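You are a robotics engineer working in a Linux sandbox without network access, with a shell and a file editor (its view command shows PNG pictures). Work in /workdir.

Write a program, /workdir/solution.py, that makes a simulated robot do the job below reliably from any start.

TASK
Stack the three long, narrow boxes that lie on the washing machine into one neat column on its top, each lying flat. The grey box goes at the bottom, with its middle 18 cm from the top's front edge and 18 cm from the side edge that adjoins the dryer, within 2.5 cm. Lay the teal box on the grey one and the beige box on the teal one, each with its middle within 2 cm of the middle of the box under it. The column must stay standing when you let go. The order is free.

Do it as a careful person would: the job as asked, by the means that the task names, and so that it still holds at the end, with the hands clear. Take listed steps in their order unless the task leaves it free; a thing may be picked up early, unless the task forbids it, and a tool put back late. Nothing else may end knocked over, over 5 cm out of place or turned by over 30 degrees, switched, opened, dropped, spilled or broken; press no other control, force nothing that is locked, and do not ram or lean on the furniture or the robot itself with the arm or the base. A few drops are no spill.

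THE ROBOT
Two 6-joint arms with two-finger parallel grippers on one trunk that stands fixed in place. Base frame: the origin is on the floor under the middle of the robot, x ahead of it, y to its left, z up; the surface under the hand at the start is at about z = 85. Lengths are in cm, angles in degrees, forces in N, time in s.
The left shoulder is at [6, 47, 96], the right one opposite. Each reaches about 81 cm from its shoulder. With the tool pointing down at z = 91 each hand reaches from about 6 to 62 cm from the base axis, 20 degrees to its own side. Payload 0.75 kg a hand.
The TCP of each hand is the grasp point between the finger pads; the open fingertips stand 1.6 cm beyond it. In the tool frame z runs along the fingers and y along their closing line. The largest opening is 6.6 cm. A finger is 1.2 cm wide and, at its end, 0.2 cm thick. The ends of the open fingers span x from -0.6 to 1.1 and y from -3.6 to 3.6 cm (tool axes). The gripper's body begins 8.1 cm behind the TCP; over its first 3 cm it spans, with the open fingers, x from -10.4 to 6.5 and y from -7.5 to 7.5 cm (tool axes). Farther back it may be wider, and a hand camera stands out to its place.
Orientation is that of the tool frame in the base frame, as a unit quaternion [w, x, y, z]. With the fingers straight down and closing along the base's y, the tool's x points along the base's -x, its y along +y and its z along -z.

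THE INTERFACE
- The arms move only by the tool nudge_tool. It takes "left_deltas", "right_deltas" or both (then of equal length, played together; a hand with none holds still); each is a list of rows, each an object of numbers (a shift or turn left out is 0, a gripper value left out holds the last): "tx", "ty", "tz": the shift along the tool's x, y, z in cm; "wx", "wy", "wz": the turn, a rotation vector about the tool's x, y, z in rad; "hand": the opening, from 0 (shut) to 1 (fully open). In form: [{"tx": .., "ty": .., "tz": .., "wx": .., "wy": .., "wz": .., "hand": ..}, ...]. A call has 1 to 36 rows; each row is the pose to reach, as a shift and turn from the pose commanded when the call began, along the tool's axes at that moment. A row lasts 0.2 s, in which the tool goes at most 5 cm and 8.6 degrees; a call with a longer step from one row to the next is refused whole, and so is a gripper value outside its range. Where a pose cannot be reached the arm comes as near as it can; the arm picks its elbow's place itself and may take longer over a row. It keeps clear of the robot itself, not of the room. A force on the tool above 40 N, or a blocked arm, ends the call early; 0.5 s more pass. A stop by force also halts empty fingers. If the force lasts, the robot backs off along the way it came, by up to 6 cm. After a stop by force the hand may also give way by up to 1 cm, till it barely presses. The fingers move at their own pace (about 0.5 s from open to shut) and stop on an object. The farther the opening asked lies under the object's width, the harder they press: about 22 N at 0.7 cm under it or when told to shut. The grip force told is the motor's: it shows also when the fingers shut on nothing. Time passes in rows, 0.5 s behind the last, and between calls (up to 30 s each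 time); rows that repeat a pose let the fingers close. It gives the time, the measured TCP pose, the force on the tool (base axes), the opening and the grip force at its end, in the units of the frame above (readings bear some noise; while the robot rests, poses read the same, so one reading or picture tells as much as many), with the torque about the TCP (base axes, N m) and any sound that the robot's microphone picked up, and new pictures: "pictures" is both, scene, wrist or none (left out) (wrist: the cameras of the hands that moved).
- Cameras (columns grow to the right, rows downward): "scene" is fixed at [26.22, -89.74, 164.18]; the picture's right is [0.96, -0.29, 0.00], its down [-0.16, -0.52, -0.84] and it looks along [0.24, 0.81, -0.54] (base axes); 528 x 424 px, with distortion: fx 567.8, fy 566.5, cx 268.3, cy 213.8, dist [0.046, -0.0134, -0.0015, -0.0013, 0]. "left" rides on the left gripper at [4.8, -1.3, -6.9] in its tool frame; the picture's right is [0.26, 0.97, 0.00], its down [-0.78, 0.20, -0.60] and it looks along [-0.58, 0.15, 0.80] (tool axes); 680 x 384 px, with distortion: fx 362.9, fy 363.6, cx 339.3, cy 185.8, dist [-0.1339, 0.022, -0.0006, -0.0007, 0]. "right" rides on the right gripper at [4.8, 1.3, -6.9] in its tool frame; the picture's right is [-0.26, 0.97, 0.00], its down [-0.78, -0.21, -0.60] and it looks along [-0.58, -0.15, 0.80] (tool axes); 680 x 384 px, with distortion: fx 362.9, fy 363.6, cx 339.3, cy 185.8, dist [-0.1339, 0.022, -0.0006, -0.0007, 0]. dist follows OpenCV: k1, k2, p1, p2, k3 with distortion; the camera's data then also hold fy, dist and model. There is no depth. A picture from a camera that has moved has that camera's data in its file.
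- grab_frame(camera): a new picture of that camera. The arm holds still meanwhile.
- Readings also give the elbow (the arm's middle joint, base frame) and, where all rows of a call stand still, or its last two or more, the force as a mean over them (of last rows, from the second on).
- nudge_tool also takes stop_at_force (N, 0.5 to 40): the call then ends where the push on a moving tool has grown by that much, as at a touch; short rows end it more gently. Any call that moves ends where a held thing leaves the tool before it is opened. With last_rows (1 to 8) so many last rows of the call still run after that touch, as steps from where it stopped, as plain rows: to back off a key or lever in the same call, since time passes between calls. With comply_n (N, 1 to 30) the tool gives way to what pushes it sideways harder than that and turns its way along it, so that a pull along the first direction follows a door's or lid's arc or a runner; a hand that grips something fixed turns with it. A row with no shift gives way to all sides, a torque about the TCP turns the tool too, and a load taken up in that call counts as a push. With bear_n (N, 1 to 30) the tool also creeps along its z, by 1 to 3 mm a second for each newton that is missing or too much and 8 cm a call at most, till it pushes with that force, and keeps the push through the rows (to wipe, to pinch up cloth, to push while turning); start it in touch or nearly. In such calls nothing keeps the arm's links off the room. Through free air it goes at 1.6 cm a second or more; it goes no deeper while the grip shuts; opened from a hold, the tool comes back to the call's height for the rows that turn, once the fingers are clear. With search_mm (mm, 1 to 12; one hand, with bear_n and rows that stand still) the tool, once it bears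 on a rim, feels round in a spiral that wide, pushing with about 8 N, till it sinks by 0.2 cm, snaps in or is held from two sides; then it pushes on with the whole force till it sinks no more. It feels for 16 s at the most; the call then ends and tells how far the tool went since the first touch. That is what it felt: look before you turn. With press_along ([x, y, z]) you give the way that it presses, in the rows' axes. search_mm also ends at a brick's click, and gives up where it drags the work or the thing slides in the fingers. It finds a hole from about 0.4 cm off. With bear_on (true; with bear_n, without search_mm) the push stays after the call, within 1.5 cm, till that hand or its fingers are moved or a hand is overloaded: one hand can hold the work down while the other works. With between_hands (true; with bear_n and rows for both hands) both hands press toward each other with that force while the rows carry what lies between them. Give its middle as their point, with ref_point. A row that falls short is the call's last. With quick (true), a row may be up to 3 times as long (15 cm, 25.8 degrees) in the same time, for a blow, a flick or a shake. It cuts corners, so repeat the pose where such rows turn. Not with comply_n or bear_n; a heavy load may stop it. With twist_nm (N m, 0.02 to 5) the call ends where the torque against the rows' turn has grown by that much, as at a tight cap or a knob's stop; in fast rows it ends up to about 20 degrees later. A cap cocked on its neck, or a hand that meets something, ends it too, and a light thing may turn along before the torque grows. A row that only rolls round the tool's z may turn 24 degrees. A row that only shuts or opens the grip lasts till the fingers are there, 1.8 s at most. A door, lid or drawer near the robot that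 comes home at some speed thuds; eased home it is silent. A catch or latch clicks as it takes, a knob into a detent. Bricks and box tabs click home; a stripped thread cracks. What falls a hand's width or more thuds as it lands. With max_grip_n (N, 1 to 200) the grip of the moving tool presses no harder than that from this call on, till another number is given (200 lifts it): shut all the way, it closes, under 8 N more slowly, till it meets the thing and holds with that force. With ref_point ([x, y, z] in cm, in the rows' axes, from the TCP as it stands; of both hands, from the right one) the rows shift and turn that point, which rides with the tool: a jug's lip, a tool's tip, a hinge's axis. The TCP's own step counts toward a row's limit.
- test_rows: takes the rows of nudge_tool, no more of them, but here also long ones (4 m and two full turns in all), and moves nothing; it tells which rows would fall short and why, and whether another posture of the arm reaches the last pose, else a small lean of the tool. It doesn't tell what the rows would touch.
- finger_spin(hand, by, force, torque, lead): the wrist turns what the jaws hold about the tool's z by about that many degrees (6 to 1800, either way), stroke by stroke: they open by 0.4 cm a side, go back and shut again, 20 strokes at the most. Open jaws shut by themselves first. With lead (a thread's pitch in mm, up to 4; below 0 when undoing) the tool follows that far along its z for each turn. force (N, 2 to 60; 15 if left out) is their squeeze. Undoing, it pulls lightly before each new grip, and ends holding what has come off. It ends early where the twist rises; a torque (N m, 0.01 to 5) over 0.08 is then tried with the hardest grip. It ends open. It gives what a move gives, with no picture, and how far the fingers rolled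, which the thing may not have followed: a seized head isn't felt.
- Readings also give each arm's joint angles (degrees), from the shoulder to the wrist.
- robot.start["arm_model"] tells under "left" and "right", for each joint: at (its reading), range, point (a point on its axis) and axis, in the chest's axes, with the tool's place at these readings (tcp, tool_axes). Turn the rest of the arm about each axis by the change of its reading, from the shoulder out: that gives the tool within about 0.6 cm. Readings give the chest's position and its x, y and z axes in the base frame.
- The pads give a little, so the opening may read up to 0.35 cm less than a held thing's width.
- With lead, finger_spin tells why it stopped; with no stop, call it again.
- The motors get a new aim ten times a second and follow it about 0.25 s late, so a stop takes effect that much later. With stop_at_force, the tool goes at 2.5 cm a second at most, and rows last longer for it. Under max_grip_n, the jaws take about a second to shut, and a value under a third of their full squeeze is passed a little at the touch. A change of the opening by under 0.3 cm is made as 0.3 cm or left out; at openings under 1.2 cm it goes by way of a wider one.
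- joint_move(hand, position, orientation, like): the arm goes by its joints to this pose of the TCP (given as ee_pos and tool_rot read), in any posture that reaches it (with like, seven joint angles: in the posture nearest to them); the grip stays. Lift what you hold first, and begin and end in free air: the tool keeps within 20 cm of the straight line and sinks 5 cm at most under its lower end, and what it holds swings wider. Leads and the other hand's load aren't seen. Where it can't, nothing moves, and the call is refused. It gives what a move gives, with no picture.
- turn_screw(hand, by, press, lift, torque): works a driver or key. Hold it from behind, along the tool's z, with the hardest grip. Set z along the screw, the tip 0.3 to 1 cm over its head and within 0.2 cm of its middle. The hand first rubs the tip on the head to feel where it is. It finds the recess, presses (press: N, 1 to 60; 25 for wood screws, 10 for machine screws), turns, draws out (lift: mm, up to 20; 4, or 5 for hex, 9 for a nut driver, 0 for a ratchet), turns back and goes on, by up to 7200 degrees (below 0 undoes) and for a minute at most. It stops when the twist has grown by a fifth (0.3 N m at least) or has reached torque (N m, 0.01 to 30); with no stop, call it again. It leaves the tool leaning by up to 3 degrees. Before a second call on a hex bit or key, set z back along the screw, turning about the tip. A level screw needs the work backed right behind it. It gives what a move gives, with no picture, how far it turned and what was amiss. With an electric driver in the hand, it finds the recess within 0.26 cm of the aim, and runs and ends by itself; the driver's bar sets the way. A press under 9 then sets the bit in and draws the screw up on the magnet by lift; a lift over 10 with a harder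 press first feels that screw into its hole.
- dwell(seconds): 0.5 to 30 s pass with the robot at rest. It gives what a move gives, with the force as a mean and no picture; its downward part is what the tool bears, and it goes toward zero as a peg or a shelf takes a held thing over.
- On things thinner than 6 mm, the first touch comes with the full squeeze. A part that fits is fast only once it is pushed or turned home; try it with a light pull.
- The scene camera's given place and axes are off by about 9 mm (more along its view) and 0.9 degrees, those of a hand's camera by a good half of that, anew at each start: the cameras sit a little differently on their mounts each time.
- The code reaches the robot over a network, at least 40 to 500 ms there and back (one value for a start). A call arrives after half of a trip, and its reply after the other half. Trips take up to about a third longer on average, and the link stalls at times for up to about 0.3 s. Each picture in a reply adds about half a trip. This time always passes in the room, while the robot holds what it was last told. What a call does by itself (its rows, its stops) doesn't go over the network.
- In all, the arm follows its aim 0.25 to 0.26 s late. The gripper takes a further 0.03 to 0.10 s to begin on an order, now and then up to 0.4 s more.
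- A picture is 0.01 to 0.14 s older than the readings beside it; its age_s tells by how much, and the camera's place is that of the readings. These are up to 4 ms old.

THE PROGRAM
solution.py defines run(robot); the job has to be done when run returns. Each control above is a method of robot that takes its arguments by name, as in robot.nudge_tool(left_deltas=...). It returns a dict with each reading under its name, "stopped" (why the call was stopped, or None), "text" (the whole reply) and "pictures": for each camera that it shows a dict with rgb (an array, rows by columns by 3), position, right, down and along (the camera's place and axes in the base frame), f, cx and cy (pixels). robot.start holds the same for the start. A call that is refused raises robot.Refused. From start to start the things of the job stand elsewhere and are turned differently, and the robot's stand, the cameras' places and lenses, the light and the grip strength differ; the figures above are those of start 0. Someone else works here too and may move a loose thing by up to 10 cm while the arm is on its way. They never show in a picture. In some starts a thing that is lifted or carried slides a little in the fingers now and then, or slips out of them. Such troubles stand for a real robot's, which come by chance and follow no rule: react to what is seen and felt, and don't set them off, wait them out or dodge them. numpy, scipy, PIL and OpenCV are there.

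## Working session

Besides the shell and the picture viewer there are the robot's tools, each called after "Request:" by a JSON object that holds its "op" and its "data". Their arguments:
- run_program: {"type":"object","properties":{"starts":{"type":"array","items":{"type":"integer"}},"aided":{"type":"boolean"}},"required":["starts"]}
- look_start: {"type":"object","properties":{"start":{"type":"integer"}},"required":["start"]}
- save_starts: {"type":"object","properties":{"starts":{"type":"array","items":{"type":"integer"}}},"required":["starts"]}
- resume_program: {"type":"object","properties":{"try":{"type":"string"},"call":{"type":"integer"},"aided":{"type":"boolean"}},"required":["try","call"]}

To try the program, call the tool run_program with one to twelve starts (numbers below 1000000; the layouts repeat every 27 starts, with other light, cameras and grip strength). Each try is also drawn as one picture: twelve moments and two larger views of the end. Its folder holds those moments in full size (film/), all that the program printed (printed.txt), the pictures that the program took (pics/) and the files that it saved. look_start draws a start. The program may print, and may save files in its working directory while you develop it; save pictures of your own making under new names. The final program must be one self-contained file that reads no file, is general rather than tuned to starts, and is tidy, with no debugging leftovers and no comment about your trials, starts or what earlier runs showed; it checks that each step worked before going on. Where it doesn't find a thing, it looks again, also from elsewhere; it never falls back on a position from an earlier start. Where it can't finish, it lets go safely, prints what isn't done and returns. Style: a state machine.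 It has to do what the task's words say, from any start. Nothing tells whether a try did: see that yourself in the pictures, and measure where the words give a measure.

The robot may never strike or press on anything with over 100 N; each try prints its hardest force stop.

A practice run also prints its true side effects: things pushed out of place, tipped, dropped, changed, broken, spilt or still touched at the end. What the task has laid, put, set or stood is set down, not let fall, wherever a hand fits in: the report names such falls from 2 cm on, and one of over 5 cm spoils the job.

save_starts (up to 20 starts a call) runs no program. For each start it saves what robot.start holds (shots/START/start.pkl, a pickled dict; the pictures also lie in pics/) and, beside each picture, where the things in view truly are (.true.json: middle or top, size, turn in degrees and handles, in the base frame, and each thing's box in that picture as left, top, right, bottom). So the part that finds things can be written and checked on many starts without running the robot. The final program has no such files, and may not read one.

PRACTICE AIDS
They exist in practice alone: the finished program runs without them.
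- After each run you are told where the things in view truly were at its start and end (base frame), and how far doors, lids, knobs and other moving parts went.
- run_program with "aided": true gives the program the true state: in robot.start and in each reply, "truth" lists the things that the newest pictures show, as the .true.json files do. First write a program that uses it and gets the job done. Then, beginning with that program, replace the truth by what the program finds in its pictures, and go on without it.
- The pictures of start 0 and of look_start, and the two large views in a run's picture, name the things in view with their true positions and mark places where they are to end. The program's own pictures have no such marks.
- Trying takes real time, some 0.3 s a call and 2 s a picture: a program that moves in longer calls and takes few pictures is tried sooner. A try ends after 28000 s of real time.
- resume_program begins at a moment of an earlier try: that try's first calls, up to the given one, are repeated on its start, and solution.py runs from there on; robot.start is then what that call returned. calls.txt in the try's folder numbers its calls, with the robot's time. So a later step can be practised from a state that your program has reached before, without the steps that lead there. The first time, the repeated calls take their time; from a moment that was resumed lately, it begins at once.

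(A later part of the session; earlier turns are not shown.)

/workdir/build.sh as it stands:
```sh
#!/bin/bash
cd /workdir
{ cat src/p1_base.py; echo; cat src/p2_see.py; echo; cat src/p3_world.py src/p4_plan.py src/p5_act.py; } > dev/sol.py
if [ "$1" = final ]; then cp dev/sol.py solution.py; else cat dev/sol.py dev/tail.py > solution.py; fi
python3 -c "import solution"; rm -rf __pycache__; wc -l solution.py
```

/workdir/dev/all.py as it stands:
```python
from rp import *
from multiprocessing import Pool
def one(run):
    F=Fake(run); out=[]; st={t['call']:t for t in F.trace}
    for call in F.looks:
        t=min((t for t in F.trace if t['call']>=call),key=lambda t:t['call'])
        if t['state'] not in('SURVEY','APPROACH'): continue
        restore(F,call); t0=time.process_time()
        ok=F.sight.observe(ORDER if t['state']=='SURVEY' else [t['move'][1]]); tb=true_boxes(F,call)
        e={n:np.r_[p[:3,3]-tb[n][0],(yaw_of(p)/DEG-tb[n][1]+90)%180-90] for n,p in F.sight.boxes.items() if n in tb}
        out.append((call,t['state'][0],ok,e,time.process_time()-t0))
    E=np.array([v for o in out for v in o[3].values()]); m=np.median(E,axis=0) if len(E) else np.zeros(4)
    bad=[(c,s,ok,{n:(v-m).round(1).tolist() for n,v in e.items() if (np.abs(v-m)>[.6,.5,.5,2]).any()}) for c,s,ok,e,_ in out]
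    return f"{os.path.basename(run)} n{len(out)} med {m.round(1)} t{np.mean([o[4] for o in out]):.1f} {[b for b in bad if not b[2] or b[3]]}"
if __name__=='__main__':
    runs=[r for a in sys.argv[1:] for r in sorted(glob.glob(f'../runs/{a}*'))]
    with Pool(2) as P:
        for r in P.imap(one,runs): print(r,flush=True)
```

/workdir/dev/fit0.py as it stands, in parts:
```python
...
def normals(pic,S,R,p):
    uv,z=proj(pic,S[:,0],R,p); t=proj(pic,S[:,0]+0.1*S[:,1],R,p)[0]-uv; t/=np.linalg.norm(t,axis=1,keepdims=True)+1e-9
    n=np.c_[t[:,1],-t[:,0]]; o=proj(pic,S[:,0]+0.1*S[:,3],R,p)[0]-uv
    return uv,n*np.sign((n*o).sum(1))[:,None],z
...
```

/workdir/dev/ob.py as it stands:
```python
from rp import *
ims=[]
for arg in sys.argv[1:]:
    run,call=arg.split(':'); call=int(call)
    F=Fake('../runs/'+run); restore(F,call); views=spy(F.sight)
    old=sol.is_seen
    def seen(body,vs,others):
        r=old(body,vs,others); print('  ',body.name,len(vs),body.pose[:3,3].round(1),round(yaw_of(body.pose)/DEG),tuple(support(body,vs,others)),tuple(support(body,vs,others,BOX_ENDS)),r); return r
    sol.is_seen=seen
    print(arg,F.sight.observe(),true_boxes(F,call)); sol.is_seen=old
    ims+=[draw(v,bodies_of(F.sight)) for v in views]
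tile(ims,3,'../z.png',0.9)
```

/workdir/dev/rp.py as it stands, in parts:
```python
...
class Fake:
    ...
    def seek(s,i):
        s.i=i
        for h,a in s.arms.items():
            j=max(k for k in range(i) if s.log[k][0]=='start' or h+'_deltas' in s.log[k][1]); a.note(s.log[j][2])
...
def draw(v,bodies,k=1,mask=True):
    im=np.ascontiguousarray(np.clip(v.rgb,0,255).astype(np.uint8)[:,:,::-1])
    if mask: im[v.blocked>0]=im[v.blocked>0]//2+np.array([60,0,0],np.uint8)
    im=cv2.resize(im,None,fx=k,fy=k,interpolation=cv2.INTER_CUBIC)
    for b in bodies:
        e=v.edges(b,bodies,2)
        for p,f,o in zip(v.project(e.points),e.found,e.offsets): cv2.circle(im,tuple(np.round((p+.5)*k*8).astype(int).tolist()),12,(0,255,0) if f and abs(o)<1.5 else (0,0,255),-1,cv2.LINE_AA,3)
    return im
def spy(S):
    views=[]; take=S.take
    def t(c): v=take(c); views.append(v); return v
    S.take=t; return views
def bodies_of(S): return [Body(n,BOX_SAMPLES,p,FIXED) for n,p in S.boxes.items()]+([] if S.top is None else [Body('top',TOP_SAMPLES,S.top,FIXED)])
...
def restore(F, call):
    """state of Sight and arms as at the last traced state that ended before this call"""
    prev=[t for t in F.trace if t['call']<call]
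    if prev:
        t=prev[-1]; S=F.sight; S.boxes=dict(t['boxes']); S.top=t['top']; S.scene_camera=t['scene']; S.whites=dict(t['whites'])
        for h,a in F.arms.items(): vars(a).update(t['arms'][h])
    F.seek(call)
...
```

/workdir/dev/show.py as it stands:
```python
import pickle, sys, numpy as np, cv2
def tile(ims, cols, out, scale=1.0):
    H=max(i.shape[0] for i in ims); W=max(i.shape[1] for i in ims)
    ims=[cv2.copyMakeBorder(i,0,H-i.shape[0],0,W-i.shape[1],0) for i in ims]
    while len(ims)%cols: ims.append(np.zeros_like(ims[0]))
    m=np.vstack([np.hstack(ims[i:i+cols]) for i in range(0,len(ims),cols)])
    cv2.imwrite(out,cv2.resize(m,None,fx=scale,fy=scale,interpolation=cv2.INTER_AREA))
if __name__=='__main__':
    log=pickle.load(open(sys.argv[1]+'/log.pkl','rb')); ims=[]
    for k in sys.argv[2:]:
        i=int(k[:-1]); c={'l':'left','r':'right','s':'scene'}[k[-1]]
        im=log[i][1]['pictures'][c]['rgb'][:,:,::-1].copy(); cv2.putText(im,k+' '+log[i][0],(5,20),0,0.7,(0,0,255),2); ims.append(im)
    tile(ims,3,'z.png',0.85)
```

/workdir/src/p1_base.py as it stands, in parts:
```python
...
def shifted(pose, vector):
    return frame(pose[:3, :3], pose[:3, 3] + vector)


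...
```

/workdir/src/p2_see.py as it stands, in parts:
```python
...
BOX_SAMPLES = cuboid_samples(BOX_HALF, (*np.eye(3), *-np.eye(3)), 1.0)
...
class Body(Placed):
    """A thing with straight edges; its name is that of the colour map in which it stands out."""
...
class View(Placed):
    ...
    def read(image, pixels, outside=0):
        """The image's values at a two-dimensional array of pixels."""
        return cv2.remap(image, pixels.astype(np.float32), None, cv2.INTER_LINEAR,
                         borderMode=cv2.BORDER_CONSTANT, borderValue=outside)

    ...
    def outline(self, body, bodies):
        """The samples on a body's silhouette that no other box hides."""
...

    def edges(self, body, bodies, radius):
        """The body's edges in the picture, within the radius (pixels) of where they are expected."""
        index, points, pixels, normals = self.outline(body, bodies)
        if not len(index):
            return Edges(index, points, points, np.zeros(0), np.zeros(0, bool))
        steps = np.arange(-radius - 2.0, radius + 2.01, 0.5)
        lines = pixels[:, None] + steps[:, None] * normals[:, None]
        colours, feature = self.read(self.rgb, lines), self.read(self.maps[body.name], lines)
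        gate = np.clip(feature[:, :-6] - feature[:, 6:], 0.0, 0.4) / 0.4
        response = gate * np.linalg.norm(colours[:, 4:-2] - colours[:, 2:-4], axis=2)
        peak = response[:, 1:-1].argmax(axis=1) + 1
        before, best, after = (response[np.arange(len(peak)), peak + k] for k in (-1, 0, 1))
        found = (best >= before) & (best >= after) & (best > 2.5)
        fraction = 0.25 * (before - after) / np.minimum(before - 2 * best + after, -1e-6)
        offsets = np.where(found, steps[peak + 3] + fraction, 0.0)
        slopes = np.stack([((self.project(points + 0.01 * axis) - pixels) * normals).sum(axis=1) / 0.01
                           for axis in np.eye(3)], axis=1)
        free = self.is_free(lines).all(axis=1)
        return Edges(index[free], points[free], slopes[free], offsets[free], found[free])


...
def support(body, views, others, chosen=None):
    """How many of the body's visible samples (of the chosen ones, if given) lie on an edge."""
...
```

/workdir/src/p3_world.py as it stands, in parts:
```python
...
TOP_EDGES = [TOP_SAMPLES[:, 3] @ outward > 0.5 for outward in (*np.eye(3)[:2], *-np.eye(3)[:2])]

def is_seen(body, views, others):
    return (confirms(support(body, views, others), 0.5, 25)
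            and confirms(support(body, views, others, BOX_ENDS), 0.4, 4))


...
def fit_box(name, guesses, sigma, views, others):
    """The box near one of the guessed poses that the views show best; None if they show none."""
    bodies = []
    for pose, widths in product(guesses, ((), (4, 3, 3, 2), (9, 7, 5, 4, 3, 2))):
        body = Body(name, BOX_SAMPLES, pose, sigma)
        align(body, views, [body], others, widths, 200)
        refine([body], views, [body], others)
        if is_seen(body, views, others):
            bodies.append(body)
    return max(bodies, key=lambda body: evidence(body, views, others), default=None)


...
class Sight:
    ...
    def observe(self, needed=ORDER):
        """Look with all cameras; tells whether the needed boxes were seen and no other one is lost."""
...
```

View /workdir/z.png

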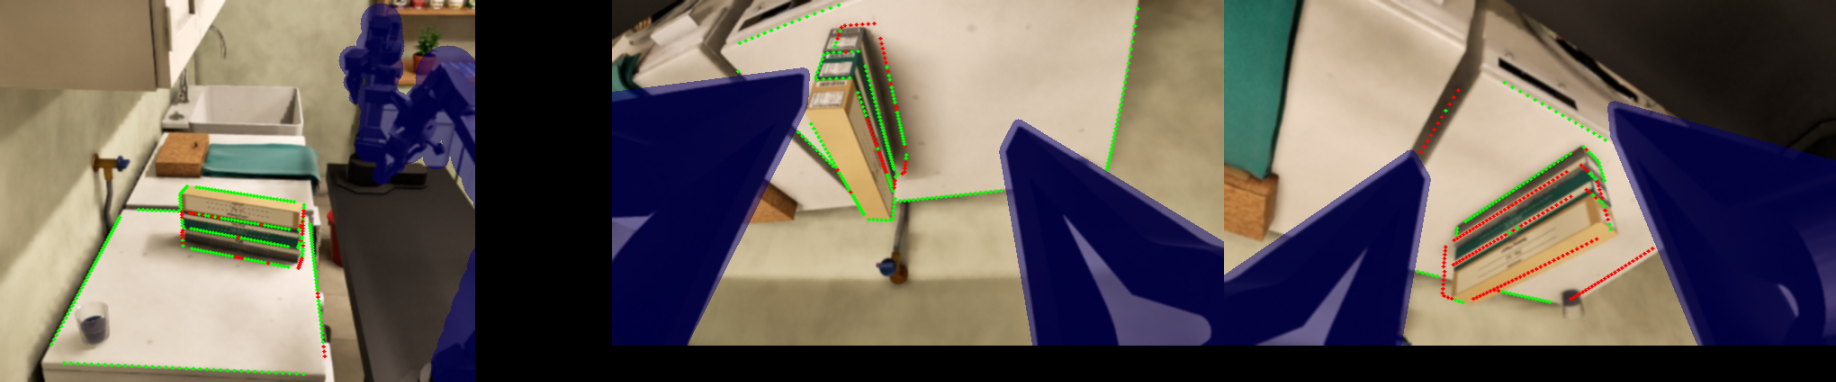

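```bash
cd /workdir/dev; cat > sh.py <<'EOF'
from rp import *
def stats(v, body, bodies):
    e=v.edges(body,bodies,2); o=v.outline(body,bodies); m=np.isin(o.index,e.index[e.found&(np.abs(e.offsets)<1.5)])
    if not m.any(): return np.zeros((0,3))
    off=e.offsets[e.found&(np.abs(e.offsets)<1.5)]
    px=o.pixels[m]+off[:,None]*o.normals[m]; n=o.normals[m]
    def g(d): 
        c=v.read(v.rgb,px[:,None]+np.array([d-.5,d+.5])[:,None]*n[:,None]); return np.linalg.norm(c[:,0]-c[:,1],axis=1)
    return np.c_[g(0),g(-3)/g(0),g(3)/g(0)]
for run,call in [('009_start1',102),('008_start1',76),('009_start1',30),('009_start2',3),('009_start3',3),('009_start4',3),('008_start0',3)]:
    F=Fake('../runs/'+run); restore(F,call); views=spy(F.sight); F.sight.observe(); B=bodies_of(F.sight)
    for v in views:
        print(run,call,v.name,end=': ')
        for b in B:
            s=stats(v,b,B)
            if len(s): print(b.name,len(s),'g%.0f'%np.median(s[:,0]),np.percentile(s[:,1:].mean(1),[25,50,75]).round(2),end='  ')
        print()
EOF
python3 sh.py
```

```text
009_start1 102 scene: beige 73 g36 [0.08 0.15 0.66]  grey 35 g27 [0.45 0.57 0.67]  teal 39 g30 [0.14 0.31 0.86]  top 121 g97 [0.08 0.12 0.15]  
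009_start1 102 left: beige 62 g28 [0.14 0.39 0.69]  grey 26 g9 [0.8  0.88 0.92]  teal 43 g44 [0.32 0.43 0.54]  top 80 g51 [0.04 0.06 0.08]  
009_start1 102 right: beige 11 g18 [0.44 0.53 0.95]  grey 45 g62 [0.08 0.12 0.14]  teal 3 g43 [0.25 0.28 0.37]  top 36 g32 [0.06 0.09 0.12]  
008_start1 76 scene: beige 71 g37 [0.08 0.13 0.61]  grey 30 g26 [0.27 0.58 0.66]  teal 38 g26 [0.49 0.83 1.04]  top 122 g96 [0.09 0.13 0.15]  
008_start1 76 left: beige 81 g41 [0.13 0.54 0.87]  grey 26 g9 [0.9  0.92 1.01]  teal 38 g39 [0.15 0.27 0.41]  top 75 g56 [0.04 0.05 0.07]  
008_start1 76 right: beige 9 g14 [0.21 0.39 0.51]  grey 45 g64 [0.09 0.11 0.14]  teal 3 g49 [0.18 0.19 0.22]  top 36 g37 [0.06 0.08 0.09]  
009_start1 30 scene: beige 77 g45 [0.09 0.3  0.54]  grey 62 g52 [0.05 0.15 0.28]  teal 56 g89 [0.02 0.03 0.11]  top 121 g95 [0.08 0.12 0.15]  
009_start1 30 left: beige 85 g23 [0.09 0.43 1.01]  grey 55 g35 [0.03 0.12 0.44]  teal 55 g62 [0.05 0.12 0.17]  top 73 g46 [0.04 0.06 0.09]  
009_start1 30 right: beige 5 g52 [0.09 0.21 0.29]  grey 9 g55 [0.05 0.07 0.07]  teal 45 g30 [0.1  0.13 0.23]  top 13 g50 [0.03 0.04 0.05]  
009_start2 3 scene: beige 84 g34 [0.1  0.21 0.33]  teal 83 g93 [0.03 0.07 0.35]  grey 83 g63 [0.01 0.04 0.1 ]  top 113 g69 [0.04 0.11 0.21]  
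009_start2 3 left: beige 33 g33 [0.11 0.18 0.33]  teal 80 g62 [0.11 0.16 0.24]  grey 74 g54 [0.05 0.16 0.29]  top 50 g53 [0.05 0.06 0.09]  
009_start2 3 right: beige 85 g64 [0.09 0.19 0.28]  teal 78 g78 [0.04 0.07 0.12]  grey 56 g50 [0.03 0.04 0.15]  top 102 g48 [0.03 0.09 0.32]  
009_start3 3 scene: beige 83 g34 [0.07 0.26 0.55]  teal 64 g90 [0.13 0.19 0.63]  grey 81 g38 [0.03 0.27 1.2 ]  top 115 g114 [0.07 0.1  0.14]  
009_start3 3 left: beige 34 g27 [0.09 0.11 0.72]  teal 79 g68 [0.14 0.17 1.15]  grey 86 g54 [0.09 0.18 0.36]  top 64 g47 [0.04 0.07 0.1 ]  
009_start3 3 right: beige 83 g31 [0.15 0.19 0.31]  teal 78 g68 [0.09 0.11 0.14]  grey 81 g42 [0.06 0.08 0.11]  top 110 g43 [0.07 0.1  0.18]  
009_start4 3 scene: beige 86 g41 [0.07 0.1  0.43]  teal 82 g92 [0.03 0.05 0.16]  grey 81 g45 [0.06 0.13 0.38]  top 122 g91 [0.06 0.09 0.16]  
009_start4 3 left: beige 56 g31 [0.08 0.1  0.23]  teal 78 g83 [0.03 0.12 0.15]  grey 49 g56 [0.08 0.15 0.26]  top 56 g44 [0.03 0.05 0.08]  
009_start4 3 right: beige 83 g42 [0.12 0.16 0.26]  teal 79 g82 [0.04 0.07 0.13]  grey 80 g49 [0.03 0.07 0.11]  top 112 g44 [0.04 0.08 0.19]  
008_start0 3 scene: beige 82 g35 [0.13 0.18 0.23]  teal 79 g104 [0.02 0.03 0.12]  grey 78 g74 [0.02 0.05 0.1 ]  top 147 g93 [0.02 0.07 0.14]  
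008_start0 3 left: beige 84 g29 [0.08 0.18 0.72]  teal 70 g69 [0.14 0.16 0.22]  grey 61 g46 [0.07 0.15 0.22]  top 60 g51 [0.05 0.06 0.08]  
008_start0 3 right: beige 85 g38 [0.09 0.13 0.23]  teal 79 g86 [0.03 0.05 0.08]  grey 82 g55 [0.03 0.08 0.11]  top 99 g50 [0.04 0.07 0.11]  
```

```bash
cd /workdir && python3 - <<'EOF'
p='/workdir/src/p2_see.py'; s=open(p).read()
s=s.replace('''        slopes = np.stack([((self''','''        found &= self.is_sharp(pixels + offsets[:, None] * normals, normals)
        slopes = np.stack([((self''')
s=s.replace('''    def edges(self, body, bodies, radius):''','''    def is_sharp(self, pixels, normals):
        """Which of the edges are those of things; a shadow's edge is soft."""
        steps = np.array([-3.5, -2.5, -0.5, 0.5, 2.5, 3.5])
        colours = self.read(self.rgb, pixels[:, None] + steps[:, None] * normals[:, None])
        inner, middle, outer = np.linalg.norm(colours[:, ::2] - colours[:, 1::2], axis=2).T
        return np.minimum(inner, outer) < 0.4 * middle

    def edges(self, body, bodies, radius):''')
open(p,'w').write(s)
EOF
./build.sh; cd dev; OMP_NUM_THREADS=1 python3 all.py 008 009; cat t7.py
```

```text
1173 solution.py
008_start0 n13 med [ 0.3 -0.1  0.  -0.5] t1.2 []
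008_start1 n9 med [0.5 0.4 0.  0.5] t1.1 []
009_start1 n15 med [0.5 0.3 0.  0.4] t1.2 [(3, 'S', False, {})]
009_start2 n9 med [0.4 0.  0.  0. ] t1.2 []
009_start3 n9 med [0.2 0.7 0.  0.5] t1.2 []
009_start4 n15 med [ 0.3 -0.   0.  -0.1] t1.1 []
from rp import *
ims=[]; vp=[int(c) for c in sys.argv[1]]
runs=[f'../runs/007_start{s}' for s in sys.argv[2:]] or sorted(os.path.dirname(p) for p in glob.glob('../runs/007_*/log.pkl'))
for run in runs:
  for k in vp:
    F=Fake(run); F.seek(F.looks[k]); S=F.sight; V=spy(S); t=time.time(); ok=S.observe(); top,B=F.truth(); bod=bodies_of(S)
    ref=top if S.top is None else S.top
    print(F.no,k,ok,'%.1fs'%(time.time()-t),'top',None if S.top is None else ((S.top-top)[:2,3].round(1).tolist(),round(float(yaw_of(S.top)/DEG),1)),'rel',[(to_local(ref,S.boxes[n][:3,3])-to_local(top,B[n][:3,3])).round(1).tolist() if n in S.boxes else None for n in ORDER],[int(a.mount_found) for a in F.arms.values()],' '.join('%d/%d'%support(b,V,bod) for b in bod),'| ends',' '.join('%d/%d'%support(b,V,bod,BOX_ENDS) for b in bod[:-1]),'| top',' '.join('%d/%d'%support(b,V,bod,e) for b in bod[-1:] for e in TOP_EDGES))
    ims+=[draw(v,bod) for v in V]
tile(ims[:12],3,'../z.png',0.9)
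```

```bash
cd /workdir/dev; python3 ob.py 009_start1:3 | tail -22 | cut -c1-200; python3 t7.py 012 | cut -c1-250
```

```text
   beige 3 [55.7 11.3 87.5] 0 (197, 258) (63, 72) True
   beige 3 [55.7 11.3 87.5] 0 (197, 258) (63, 72) True
   beige 3 [55.7 11.3 87.5] 0 (197, 258) (63, 72) True
   teal 3 [ 57.6 -12.8  87.6] -1 (143, 210) (16, 48) False
   teal 3 [ 57.9 -13.6  86.9] 0 (181, 203) (35, 48) True
   teal 3 [ 57.9 -13.6  86.9] 0 (182, 203) (35, 48) True
   teal 3 [ 41.1 -43.1  87.5] 0 (37, 160) (10, 39) False
   teal 3 [ 41.  -44.2  87. ] 1 (60, 159) (7, 41) False
   teal 3 [ 41.  -44.1  87. ] 1 (59, 159) (5, 40) False
   teal 3 [ 52.1 -45.4  87.5] 57 (17, 139) (4, 39) False
   teal 3 [ 51.8 -45.5  87.6] 56 (19, 139) (4, 40) False
   teal 3 [ 52.1 -45.4  87.5] 57 (17, 138) (4, 39) False
   teal 3 [ 57.8 -13.7  87. ] 1 (154, 203) (28, 48) True
   teal 3 [ 57.9 -13.6  86.9] 0 (179, 203) (35, 48) True
   teal 3 [ 57.9 -13.6  86.9] 0 (179, 203) (35, 48) True
   teal 3 [ 47.7 -46.3  87.9] -38 (20, 134) (9, 36) False
   teal 3 [ 47.1 -46.9  88.2] -34 (21, 131) (7, 36) False
   teal 3 [ 46.8 -48.1  87.7] -32 (22, 127) (9, 36) False
   grey 3 [49.9 24.5 87.5] 0 (126, 212) (35, 54) True
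   grey 3 [49.9 24.4 87.5] 2 (109, 212) (35, 54) True
   grey 3 [49.9 24.5 87.5] 0 (127, 212) (34, 54) True
009_start1:3 False {'grey': (array([49.3, 22.2, 87.5]), 0.0, 0), 'teal': (array([ 56.9, -14.8,  87.5]), 0.0, 0), 'beige': (array([55.1,  9.7, 87.5]), 0.0, 0)}
1 0 True 2.7s top ([0.1, 0.4], 0.4) rel [[0.2, 0.2, -0.0], [0.4, -0.1, -0.0], [0.3, 0.1, -0.0]] [1, 1] 198/258 185/205 131/213 278/284 | ends 64/72 35/48 40/54 | top 101/101 88/89 67/71 22/23
1 1 True 2.9s top ([0.2, 0.4], 0.4) rel [[0.2, 0.0, -0.0], [0.3, -0.1, -0.0], [0.2, -0.0, -0.0]] [1, 1] 185/234 203/217 149/208 287/290 | ends 61/62 47/60 55/60 | top 113/113 66/66 62/65 46/46
1 2 True 2.9s top ([0.1, 0.1], 0.4) rel [[0.2, 0.3, 0.0], [0.3, 0.1, 0.0], [0.2, 0.3, 0.0]] [1, 1] 209/246 155/173 170/205 276/291 | ends 58/60 32/49 59/60 | top 115/117 71/74 53/55 37/45
15 0 True 2.5s top ([-0.1, -0.5], -0.3) rel [[0.4, 0.3, -0.0], [0.4, 0.1, -0.0], [0.4, 0.2, -0.0]] [1, 1] 213/247 226/255 216/228 295/330 | ends 55/67 40/69 36/48 | top 99/99 88/93 38/67 70/71
15 1 True 2.3s top ([0.1, -0.3], -0.2) rel [[0.1, 0.2, -0.0], [0.2, 0.1, -0.0], [0.2, 0.2, -0.0]] [1, 1] 184/222 202/224 140/169 250/286 | ends 57/71 40/60 43/51 | top 102/102 55/57 30/56 63/71
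15 2 True 2.2s top ([0.0, -0.4], 0.1) rel [[0.3, 0.4, -0.0], [0.1, 0.3, -0.0], [0.2, 0.3, -0.0]] [1, 1] 244/258 143/160 194/207 280/320 | ends 60/72 31/48 47/60 | top 119/120 73/77 38/66 50/57
16 0 True 2.7s top ([0.1, -0.6], -0.1) rel [[0.2, 0.3, 0.0], [0.2, 0.0, 0.0], [0.2, 0.2, 0.0]] [1, 1] 189/237 236/258 199/229 233/248 | ends 46/52 52/72 54/60 | top 84/88 53/60 50/50 46/50
16 1 True 2.5s top ([0.2, -0.6], -0.0) rel [[0.2, 0.2, 0.0], [0.1, 0.0, 0.0], [0.2, 0.1, 0.0]] [1, 1] 167/212 193/238 140/187 221/229 | ends 52/62 48/60 57/60 | top 97/98 38/38 43/48 43/45
16 2 True 2.2s top ([0.5, -0.7], -0.1) rel [[0.1, 0.4, 0.0], [0.0, 0.2, 0.0], [0.0, 0.4, 0.0]] [1, 1] 213/233 200/235 193/218 251/270 | ends 56/60 42/60 36/50 | top 109/115 46/50 40/43 56/62
17 0 True 2.2s top ([-0.6, 0.5], 0.5) rel [[0.2, 0.3, 0.0], [0.4, 0.0, 0.0], [0.3, 0.3, 0.0]] [1, 1] 169/230 236/258 157/198 248/267 | ends 41/60 50/72 36/42 | top 97/105 85/85 34/40 32/37
17 1 False 1.8s top None rel [None, None, None] [1, 1]  | ends  | top 
17 2 True 2.2s top ([-0.2, 0.3], 0.5) rel [[0.2, 0.3, 0.0], [0.2, 0.1, 0.0], [0.2, 0.3, 0.0]] [1, 1] 212/250 186/198 151/187 244/257 | ends 52/64 36/48 52/57 | top 113/117 79/79 15/16 37/45
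19 0 True 2.4s top ([-0.5, -0.8], -0.5) rel [[0.4, 0.3, -0.0], [0.4, 0.1, -0.0], [0.4, 0.2, -0.0]] [1, 1] 198/211 239/258 197/214 278/299 | ends 53/66 53/72 46/58 | top 80/86 78/78 44/55 76/80
19 1 True 2.4s top ([-0.2, -0.5], -0.3) rel [[0.3, 0.2, -0.0], [0.3, 0.0, -0.0], [0.4, 0.1, -0.0]] [1, 1] 158/203 209/218 104/126 266/271 | ends 46/60 44/53 28/41 | top 85/86 63/63 45/48 73/74
19 2 True 2.5s top ([0.0, -0.8], -0.4) rel [[0.4, 0.2, 0.0], [0.3, 0.1, 0.0], [0.4, 0.2, 0.0]] [1, 1] 229/250 221/239 136/157 303/316 | ends 51/68 56/72 40/61 | top 90/91 75/75 48/55 90/95
2 0 True 2.2s top ([0.1, -0.1], 0.2) rel [[0.3, 0.3, -0.0], [0.4, 0.1, 0.0], [0.4, 0.2, -0.0]] [1, 0] 197/205 236/252 213/222 249/316 | ends 58/66 50/66 52/59 | top 46/89 93/95 51/71 59/61
2 1 True 2.2s top ([-0.1, 0.1], -0.0) rel [[0.3, 0.2, -0.0], [0.3, -0.0, -0.0], [0.3, 0.1, -0.0]] [1, 1] 186/223 199/227 137/159 243/308 | ends 53/60 51/60 43/47 | top 57/95 62/62 57/76 67/75
2 2 True 2.3s top ([0.1, -0.2], 0.1) rel [[0.3, 0.2, 0.0], [0.2, 0.1, 0.0], [0.3, 0.2, 0.0]] [1, 1] 245/258 206/219 168/183 264/313 | ends 62/72 47/60 55/70 | top 67/105 81/82 42/47 74/79
32 0 True 2.3s top ([-0.5, -0.2], 0.1) rel [[0.4, 0.3, 0.0], [0.4, 0.1, 0.0], [0.5, 0.3, 0.0]] [1, 0] 162/191 215/234 186/216 271/277 | ends 48/60 41/60 56/58 | top 83/87 100/100 53/55 35/35
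32 1 True 2.8s top ([-0.2, 0.2], 0.3) rel [[0.3, 0.1, -0.0], [0.3, -0.1, -0.0], [0.5, 0.1, -0.0]] [1, 1] 192/246 114/153 118/169 259/271 | ends 49/62 27/38 48/51 | top 93/97 59/59 69/70 38/45
32 2 True 2.3s top ([-0.1, -0.3], 0.2) rel [[0.3, 0.3, 0.0], [0.2, 0.2, 0.0], [0.4, 0.4, 0.0]] [1, 1] 201/258 180/194 159/192 304/330 | ends 59/72 34/48 63/69 | top 102/106 84/84 85/98 33/42
4 0 True 2.0s top ([-0.0, -0.2], -0.2) rel [[0.3, 0.2, 0.0], [0.4, 0.0, 0.0], [0.3, 0.1, 0.0]] [1, 1] 202/240 238/258 202/222 287/295 | ends 58/63 52/72 53/60 | top 92/92 87/89 61/66 47/48
4 1 True 2.1s top ([-0.1, -0.1], -0.2) rel [[0.3, 0.1, 0.0], [0.3, -0.1, 0.0], [0.3, 0.0, 0.0]] [1, 1] 170/223 224/235 129/165 260/285 | ends 61/72 50/60 44/52 | top 107/109 59/59 62/67 32/50
4 2 True 2.1s top ([0.1, -0.3], -0.0) rel [[0.2, 0.2, 0.0], [0.1, 0.2, 0.0], [0.2, 0.3, 0.0]] [1, 1] 208/258 210/225 192/216 295/309 | ends 65/72 45/60 47/60 | top 119/120 75/80 52/57 49/52
8 0 True 2.9s top ([-0.4, -0.4], -0.7) rel [[0.5, 0.2, -0.0], [0.6, -0.0, -0.0], [0.5, 0.2, -0.0]] [1, 1] 200/250 193/226 168/200 252/313 | ends 45/64 27/60 53/64 | top 47/92 94/94 61/72 50/55
8 1 True 3.1s top ([-0.8, -0.3], -0.3) rel [[0.7, 0.1, -0.0], [0.6, -0.0, -0.0], [0.5, 0.1, -0.0]] [1, 1] 175/216 215/240 176/207 204/266 | ends 42/59 35/60 42/60 | top 58/100 56/58 22/40 68/68
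8 2 True 2.4s top ([-0.2, -0.5], -0.7) rel [[0.5, 0.2, -0.0], [0.6, 0.1, -0.0], [0.5, 0.2, -0.0]] [1, 1] 240/258 182/208 206/224 236/290 | ends 54/72 26/52 53/69 | top 61/105 87/87 26/36 62/62
9 0 True 2.2s top ([-0.0, -0.7], -0.1) rel [[0.3, 0.2, 0.0], [0.3, 0.0, 0.0], [0.3, 0.2, 0.0]] [1, 0] 189/224 238/258 207/228 276/286 | ends 53/61 52/72 43/48 | top 82/90 87/87 55/57 52/52
9 1 True 2.1s top ([0.5, -0.7], 0.3) rel [[0.2, 0.2, 0.0], [0.0, 0.3, 0.0], [0.2, 0.2, 0.0]] [1, 1] 177/224 205/213 128/170 256/268 | ends 52/60 45/53 47/50 | top 97/102 57/58 55/59 47/49
9 2 True 2.2s top ([0.3, -0.4], 0.2) rel [[0.2, 0.2, 0.0], [0.1, 0.2, 0.0], [0.2, 0.2, 0.0]] [1, 1] 223/258 207/224 181/202 292/312 | ends 63/72 55/72 53/59 | top 104/114 81/81 58/63 49/54
```

```bash
cd /workdir/dev; cat > ob1.py <<'EOF'
from rp import *
ims=[]
for arg in sys.argv[1:]:
    run,call=arg.split(':'); call=int(call)
    F=Fake('../runs/'+run); (restore(F,call) if F.trace and isinstance(F.trace[0],dict) and 'call' in F.trace[0] else F.seek(F.looks[call])); views=spy(F.sight); last=[]
    old=sol.refine
    def ref(m,v,b,o,*a):
        old(m,v,b,o,*a)
        if len(v)==3 and len(b)>1: last[:]=b
    sol.refine=ref
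    print(arg,F.sight.observe(),[(b.name,b.pose[:3,3].round(1).tolist(),tuple(support(b,views,last))) for b in last],[tuple(support(b,views,last,e)) for b in last if b.name=='top' for e in TOP_EDGES]); sol.refine=old
    ims+=[draw(v,last) for v in views]
tile(ims,3,'../z.png',0.9)
EOF
python3 ob1.py 009_start1:3 007_start17:1
```

```text
009_start1:3 False [('beige', [55.3, 10.7, 87.5], (196, 258)), ('teal', [57.3, -14.2, 87.5], (190, 203)), ('grey', [49.4, 23.9, 87.5], (124, 212)), ('top', [54.4, 12.0, 85.0], (214, 276))] [(101, 101), (50, 82), (63, 69), (0, 24)]
007_start17:1 False [] []
```

View /workdir/z.png

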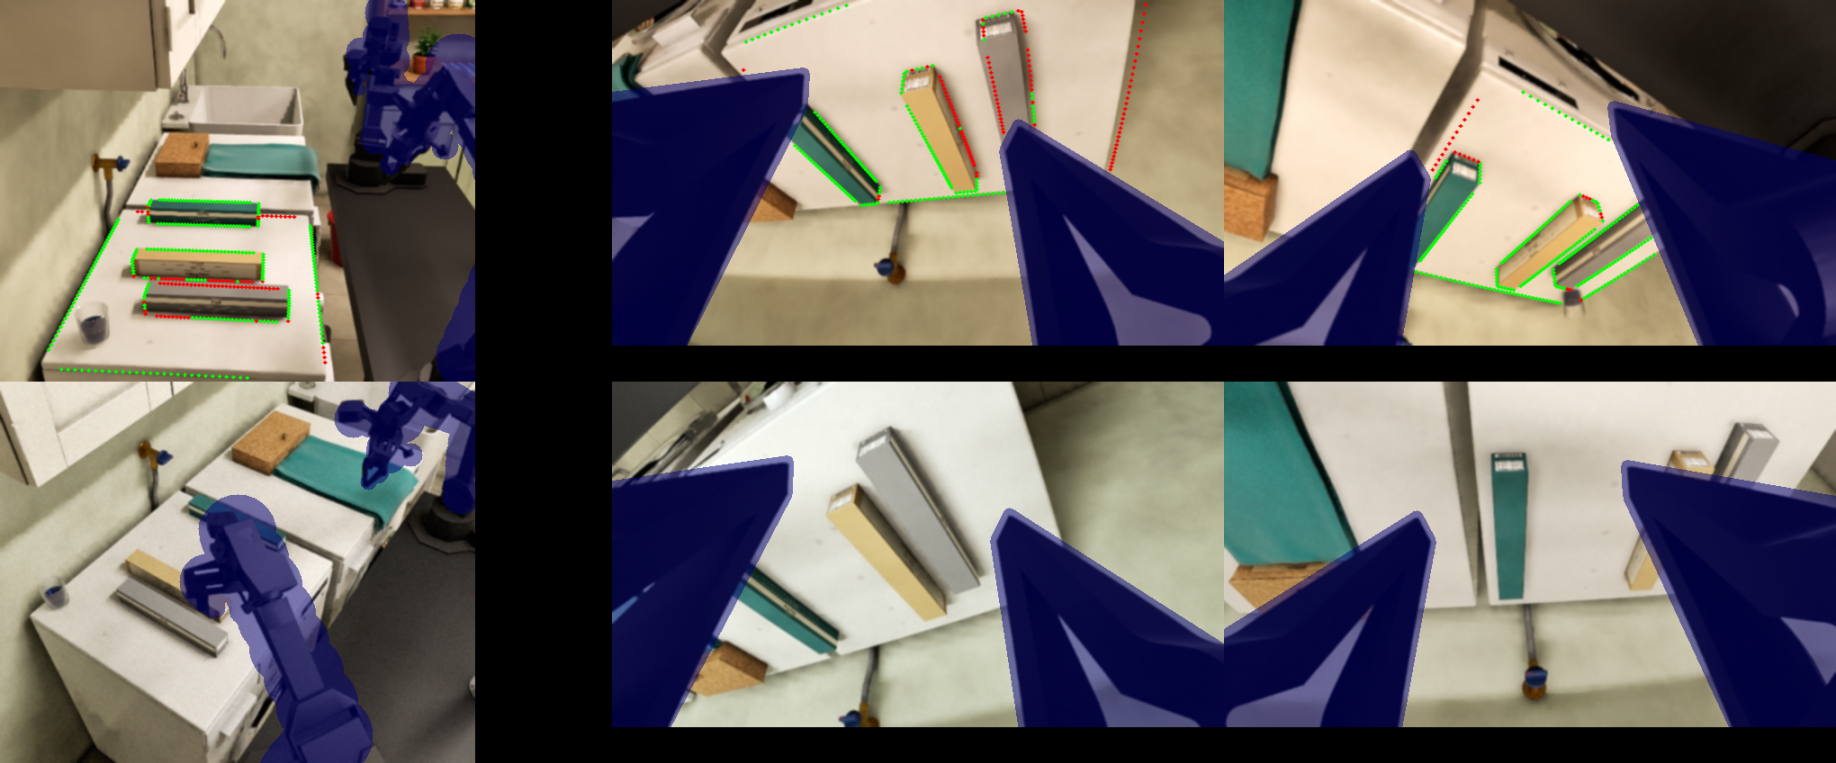

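```bash
cd /workdir && python3 - <<'EOF'
p='/workdir/src/p3_world.py'; s=open(p).read()
s=s.replace('''    for pose, widths in product(guesses, ((), (4, 3, 3, 2), (9, 7, 5, 4, 3, 2))):
        body = Body(name, BOX_SAMPLES, pose, sigma)
''','''    for pose, (aside, widths) in product(guesses, BOX_SEARCHES):
        body = Body(name, BOX_SAMPLES, shifted(pose, aside * pose[:3, 1]), sigma)
''')
s=s.replace('''

def is_seen''','''# Searches for a box's outline: a step aside, since shadows mislead, and the widths in pixels.
BOX_SEARCHES = ((0.0, ()), (0.0, (9, 7, 5, 4, 3, 2)), *((aside, (3, 2, 2, 2)) for aside in (0.0, -1.6, 1.6)))


def is_seen''',1)
open(p,'w').write(s)
EOF
./build.sh; cd dev; python3 ob1.py 009_start1:3; OMP_NUM_THREADS=1 python3 all.py 008 009
```

```text
1175 solution.py
009_start1:3 True [('beige', [55.5, 10.1, 87.5], (195, 258)), ('teal', [57.5, -14.6, 87.5], (185, 203)), ('grey', [49.5, 22.9, 87.5], (114, 211)), ('top', [54.5, 10.3, 85.0], (278, 284))] [(101, 101), (88, 89), (66, 71), (23, 23)]
008_start0 n13 med [ 0.3 -0.1  0.  -0.5] t1.5 []
008_start1 n9 med [0.5 0.4 0.  0.5] t1.4 []
009_start1 n15 med [0.5 0.3 0.  0.4] t1.4 []
009_start2 n9 med [0.4 0.  0.  0. ] t1.5 []
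009_start3 n9 med [0.2 0.7 0.  0.5] t1.4 []
009_start4 n15 med [ 0.3 -0.   0.  -0.1] t1.4 []
```

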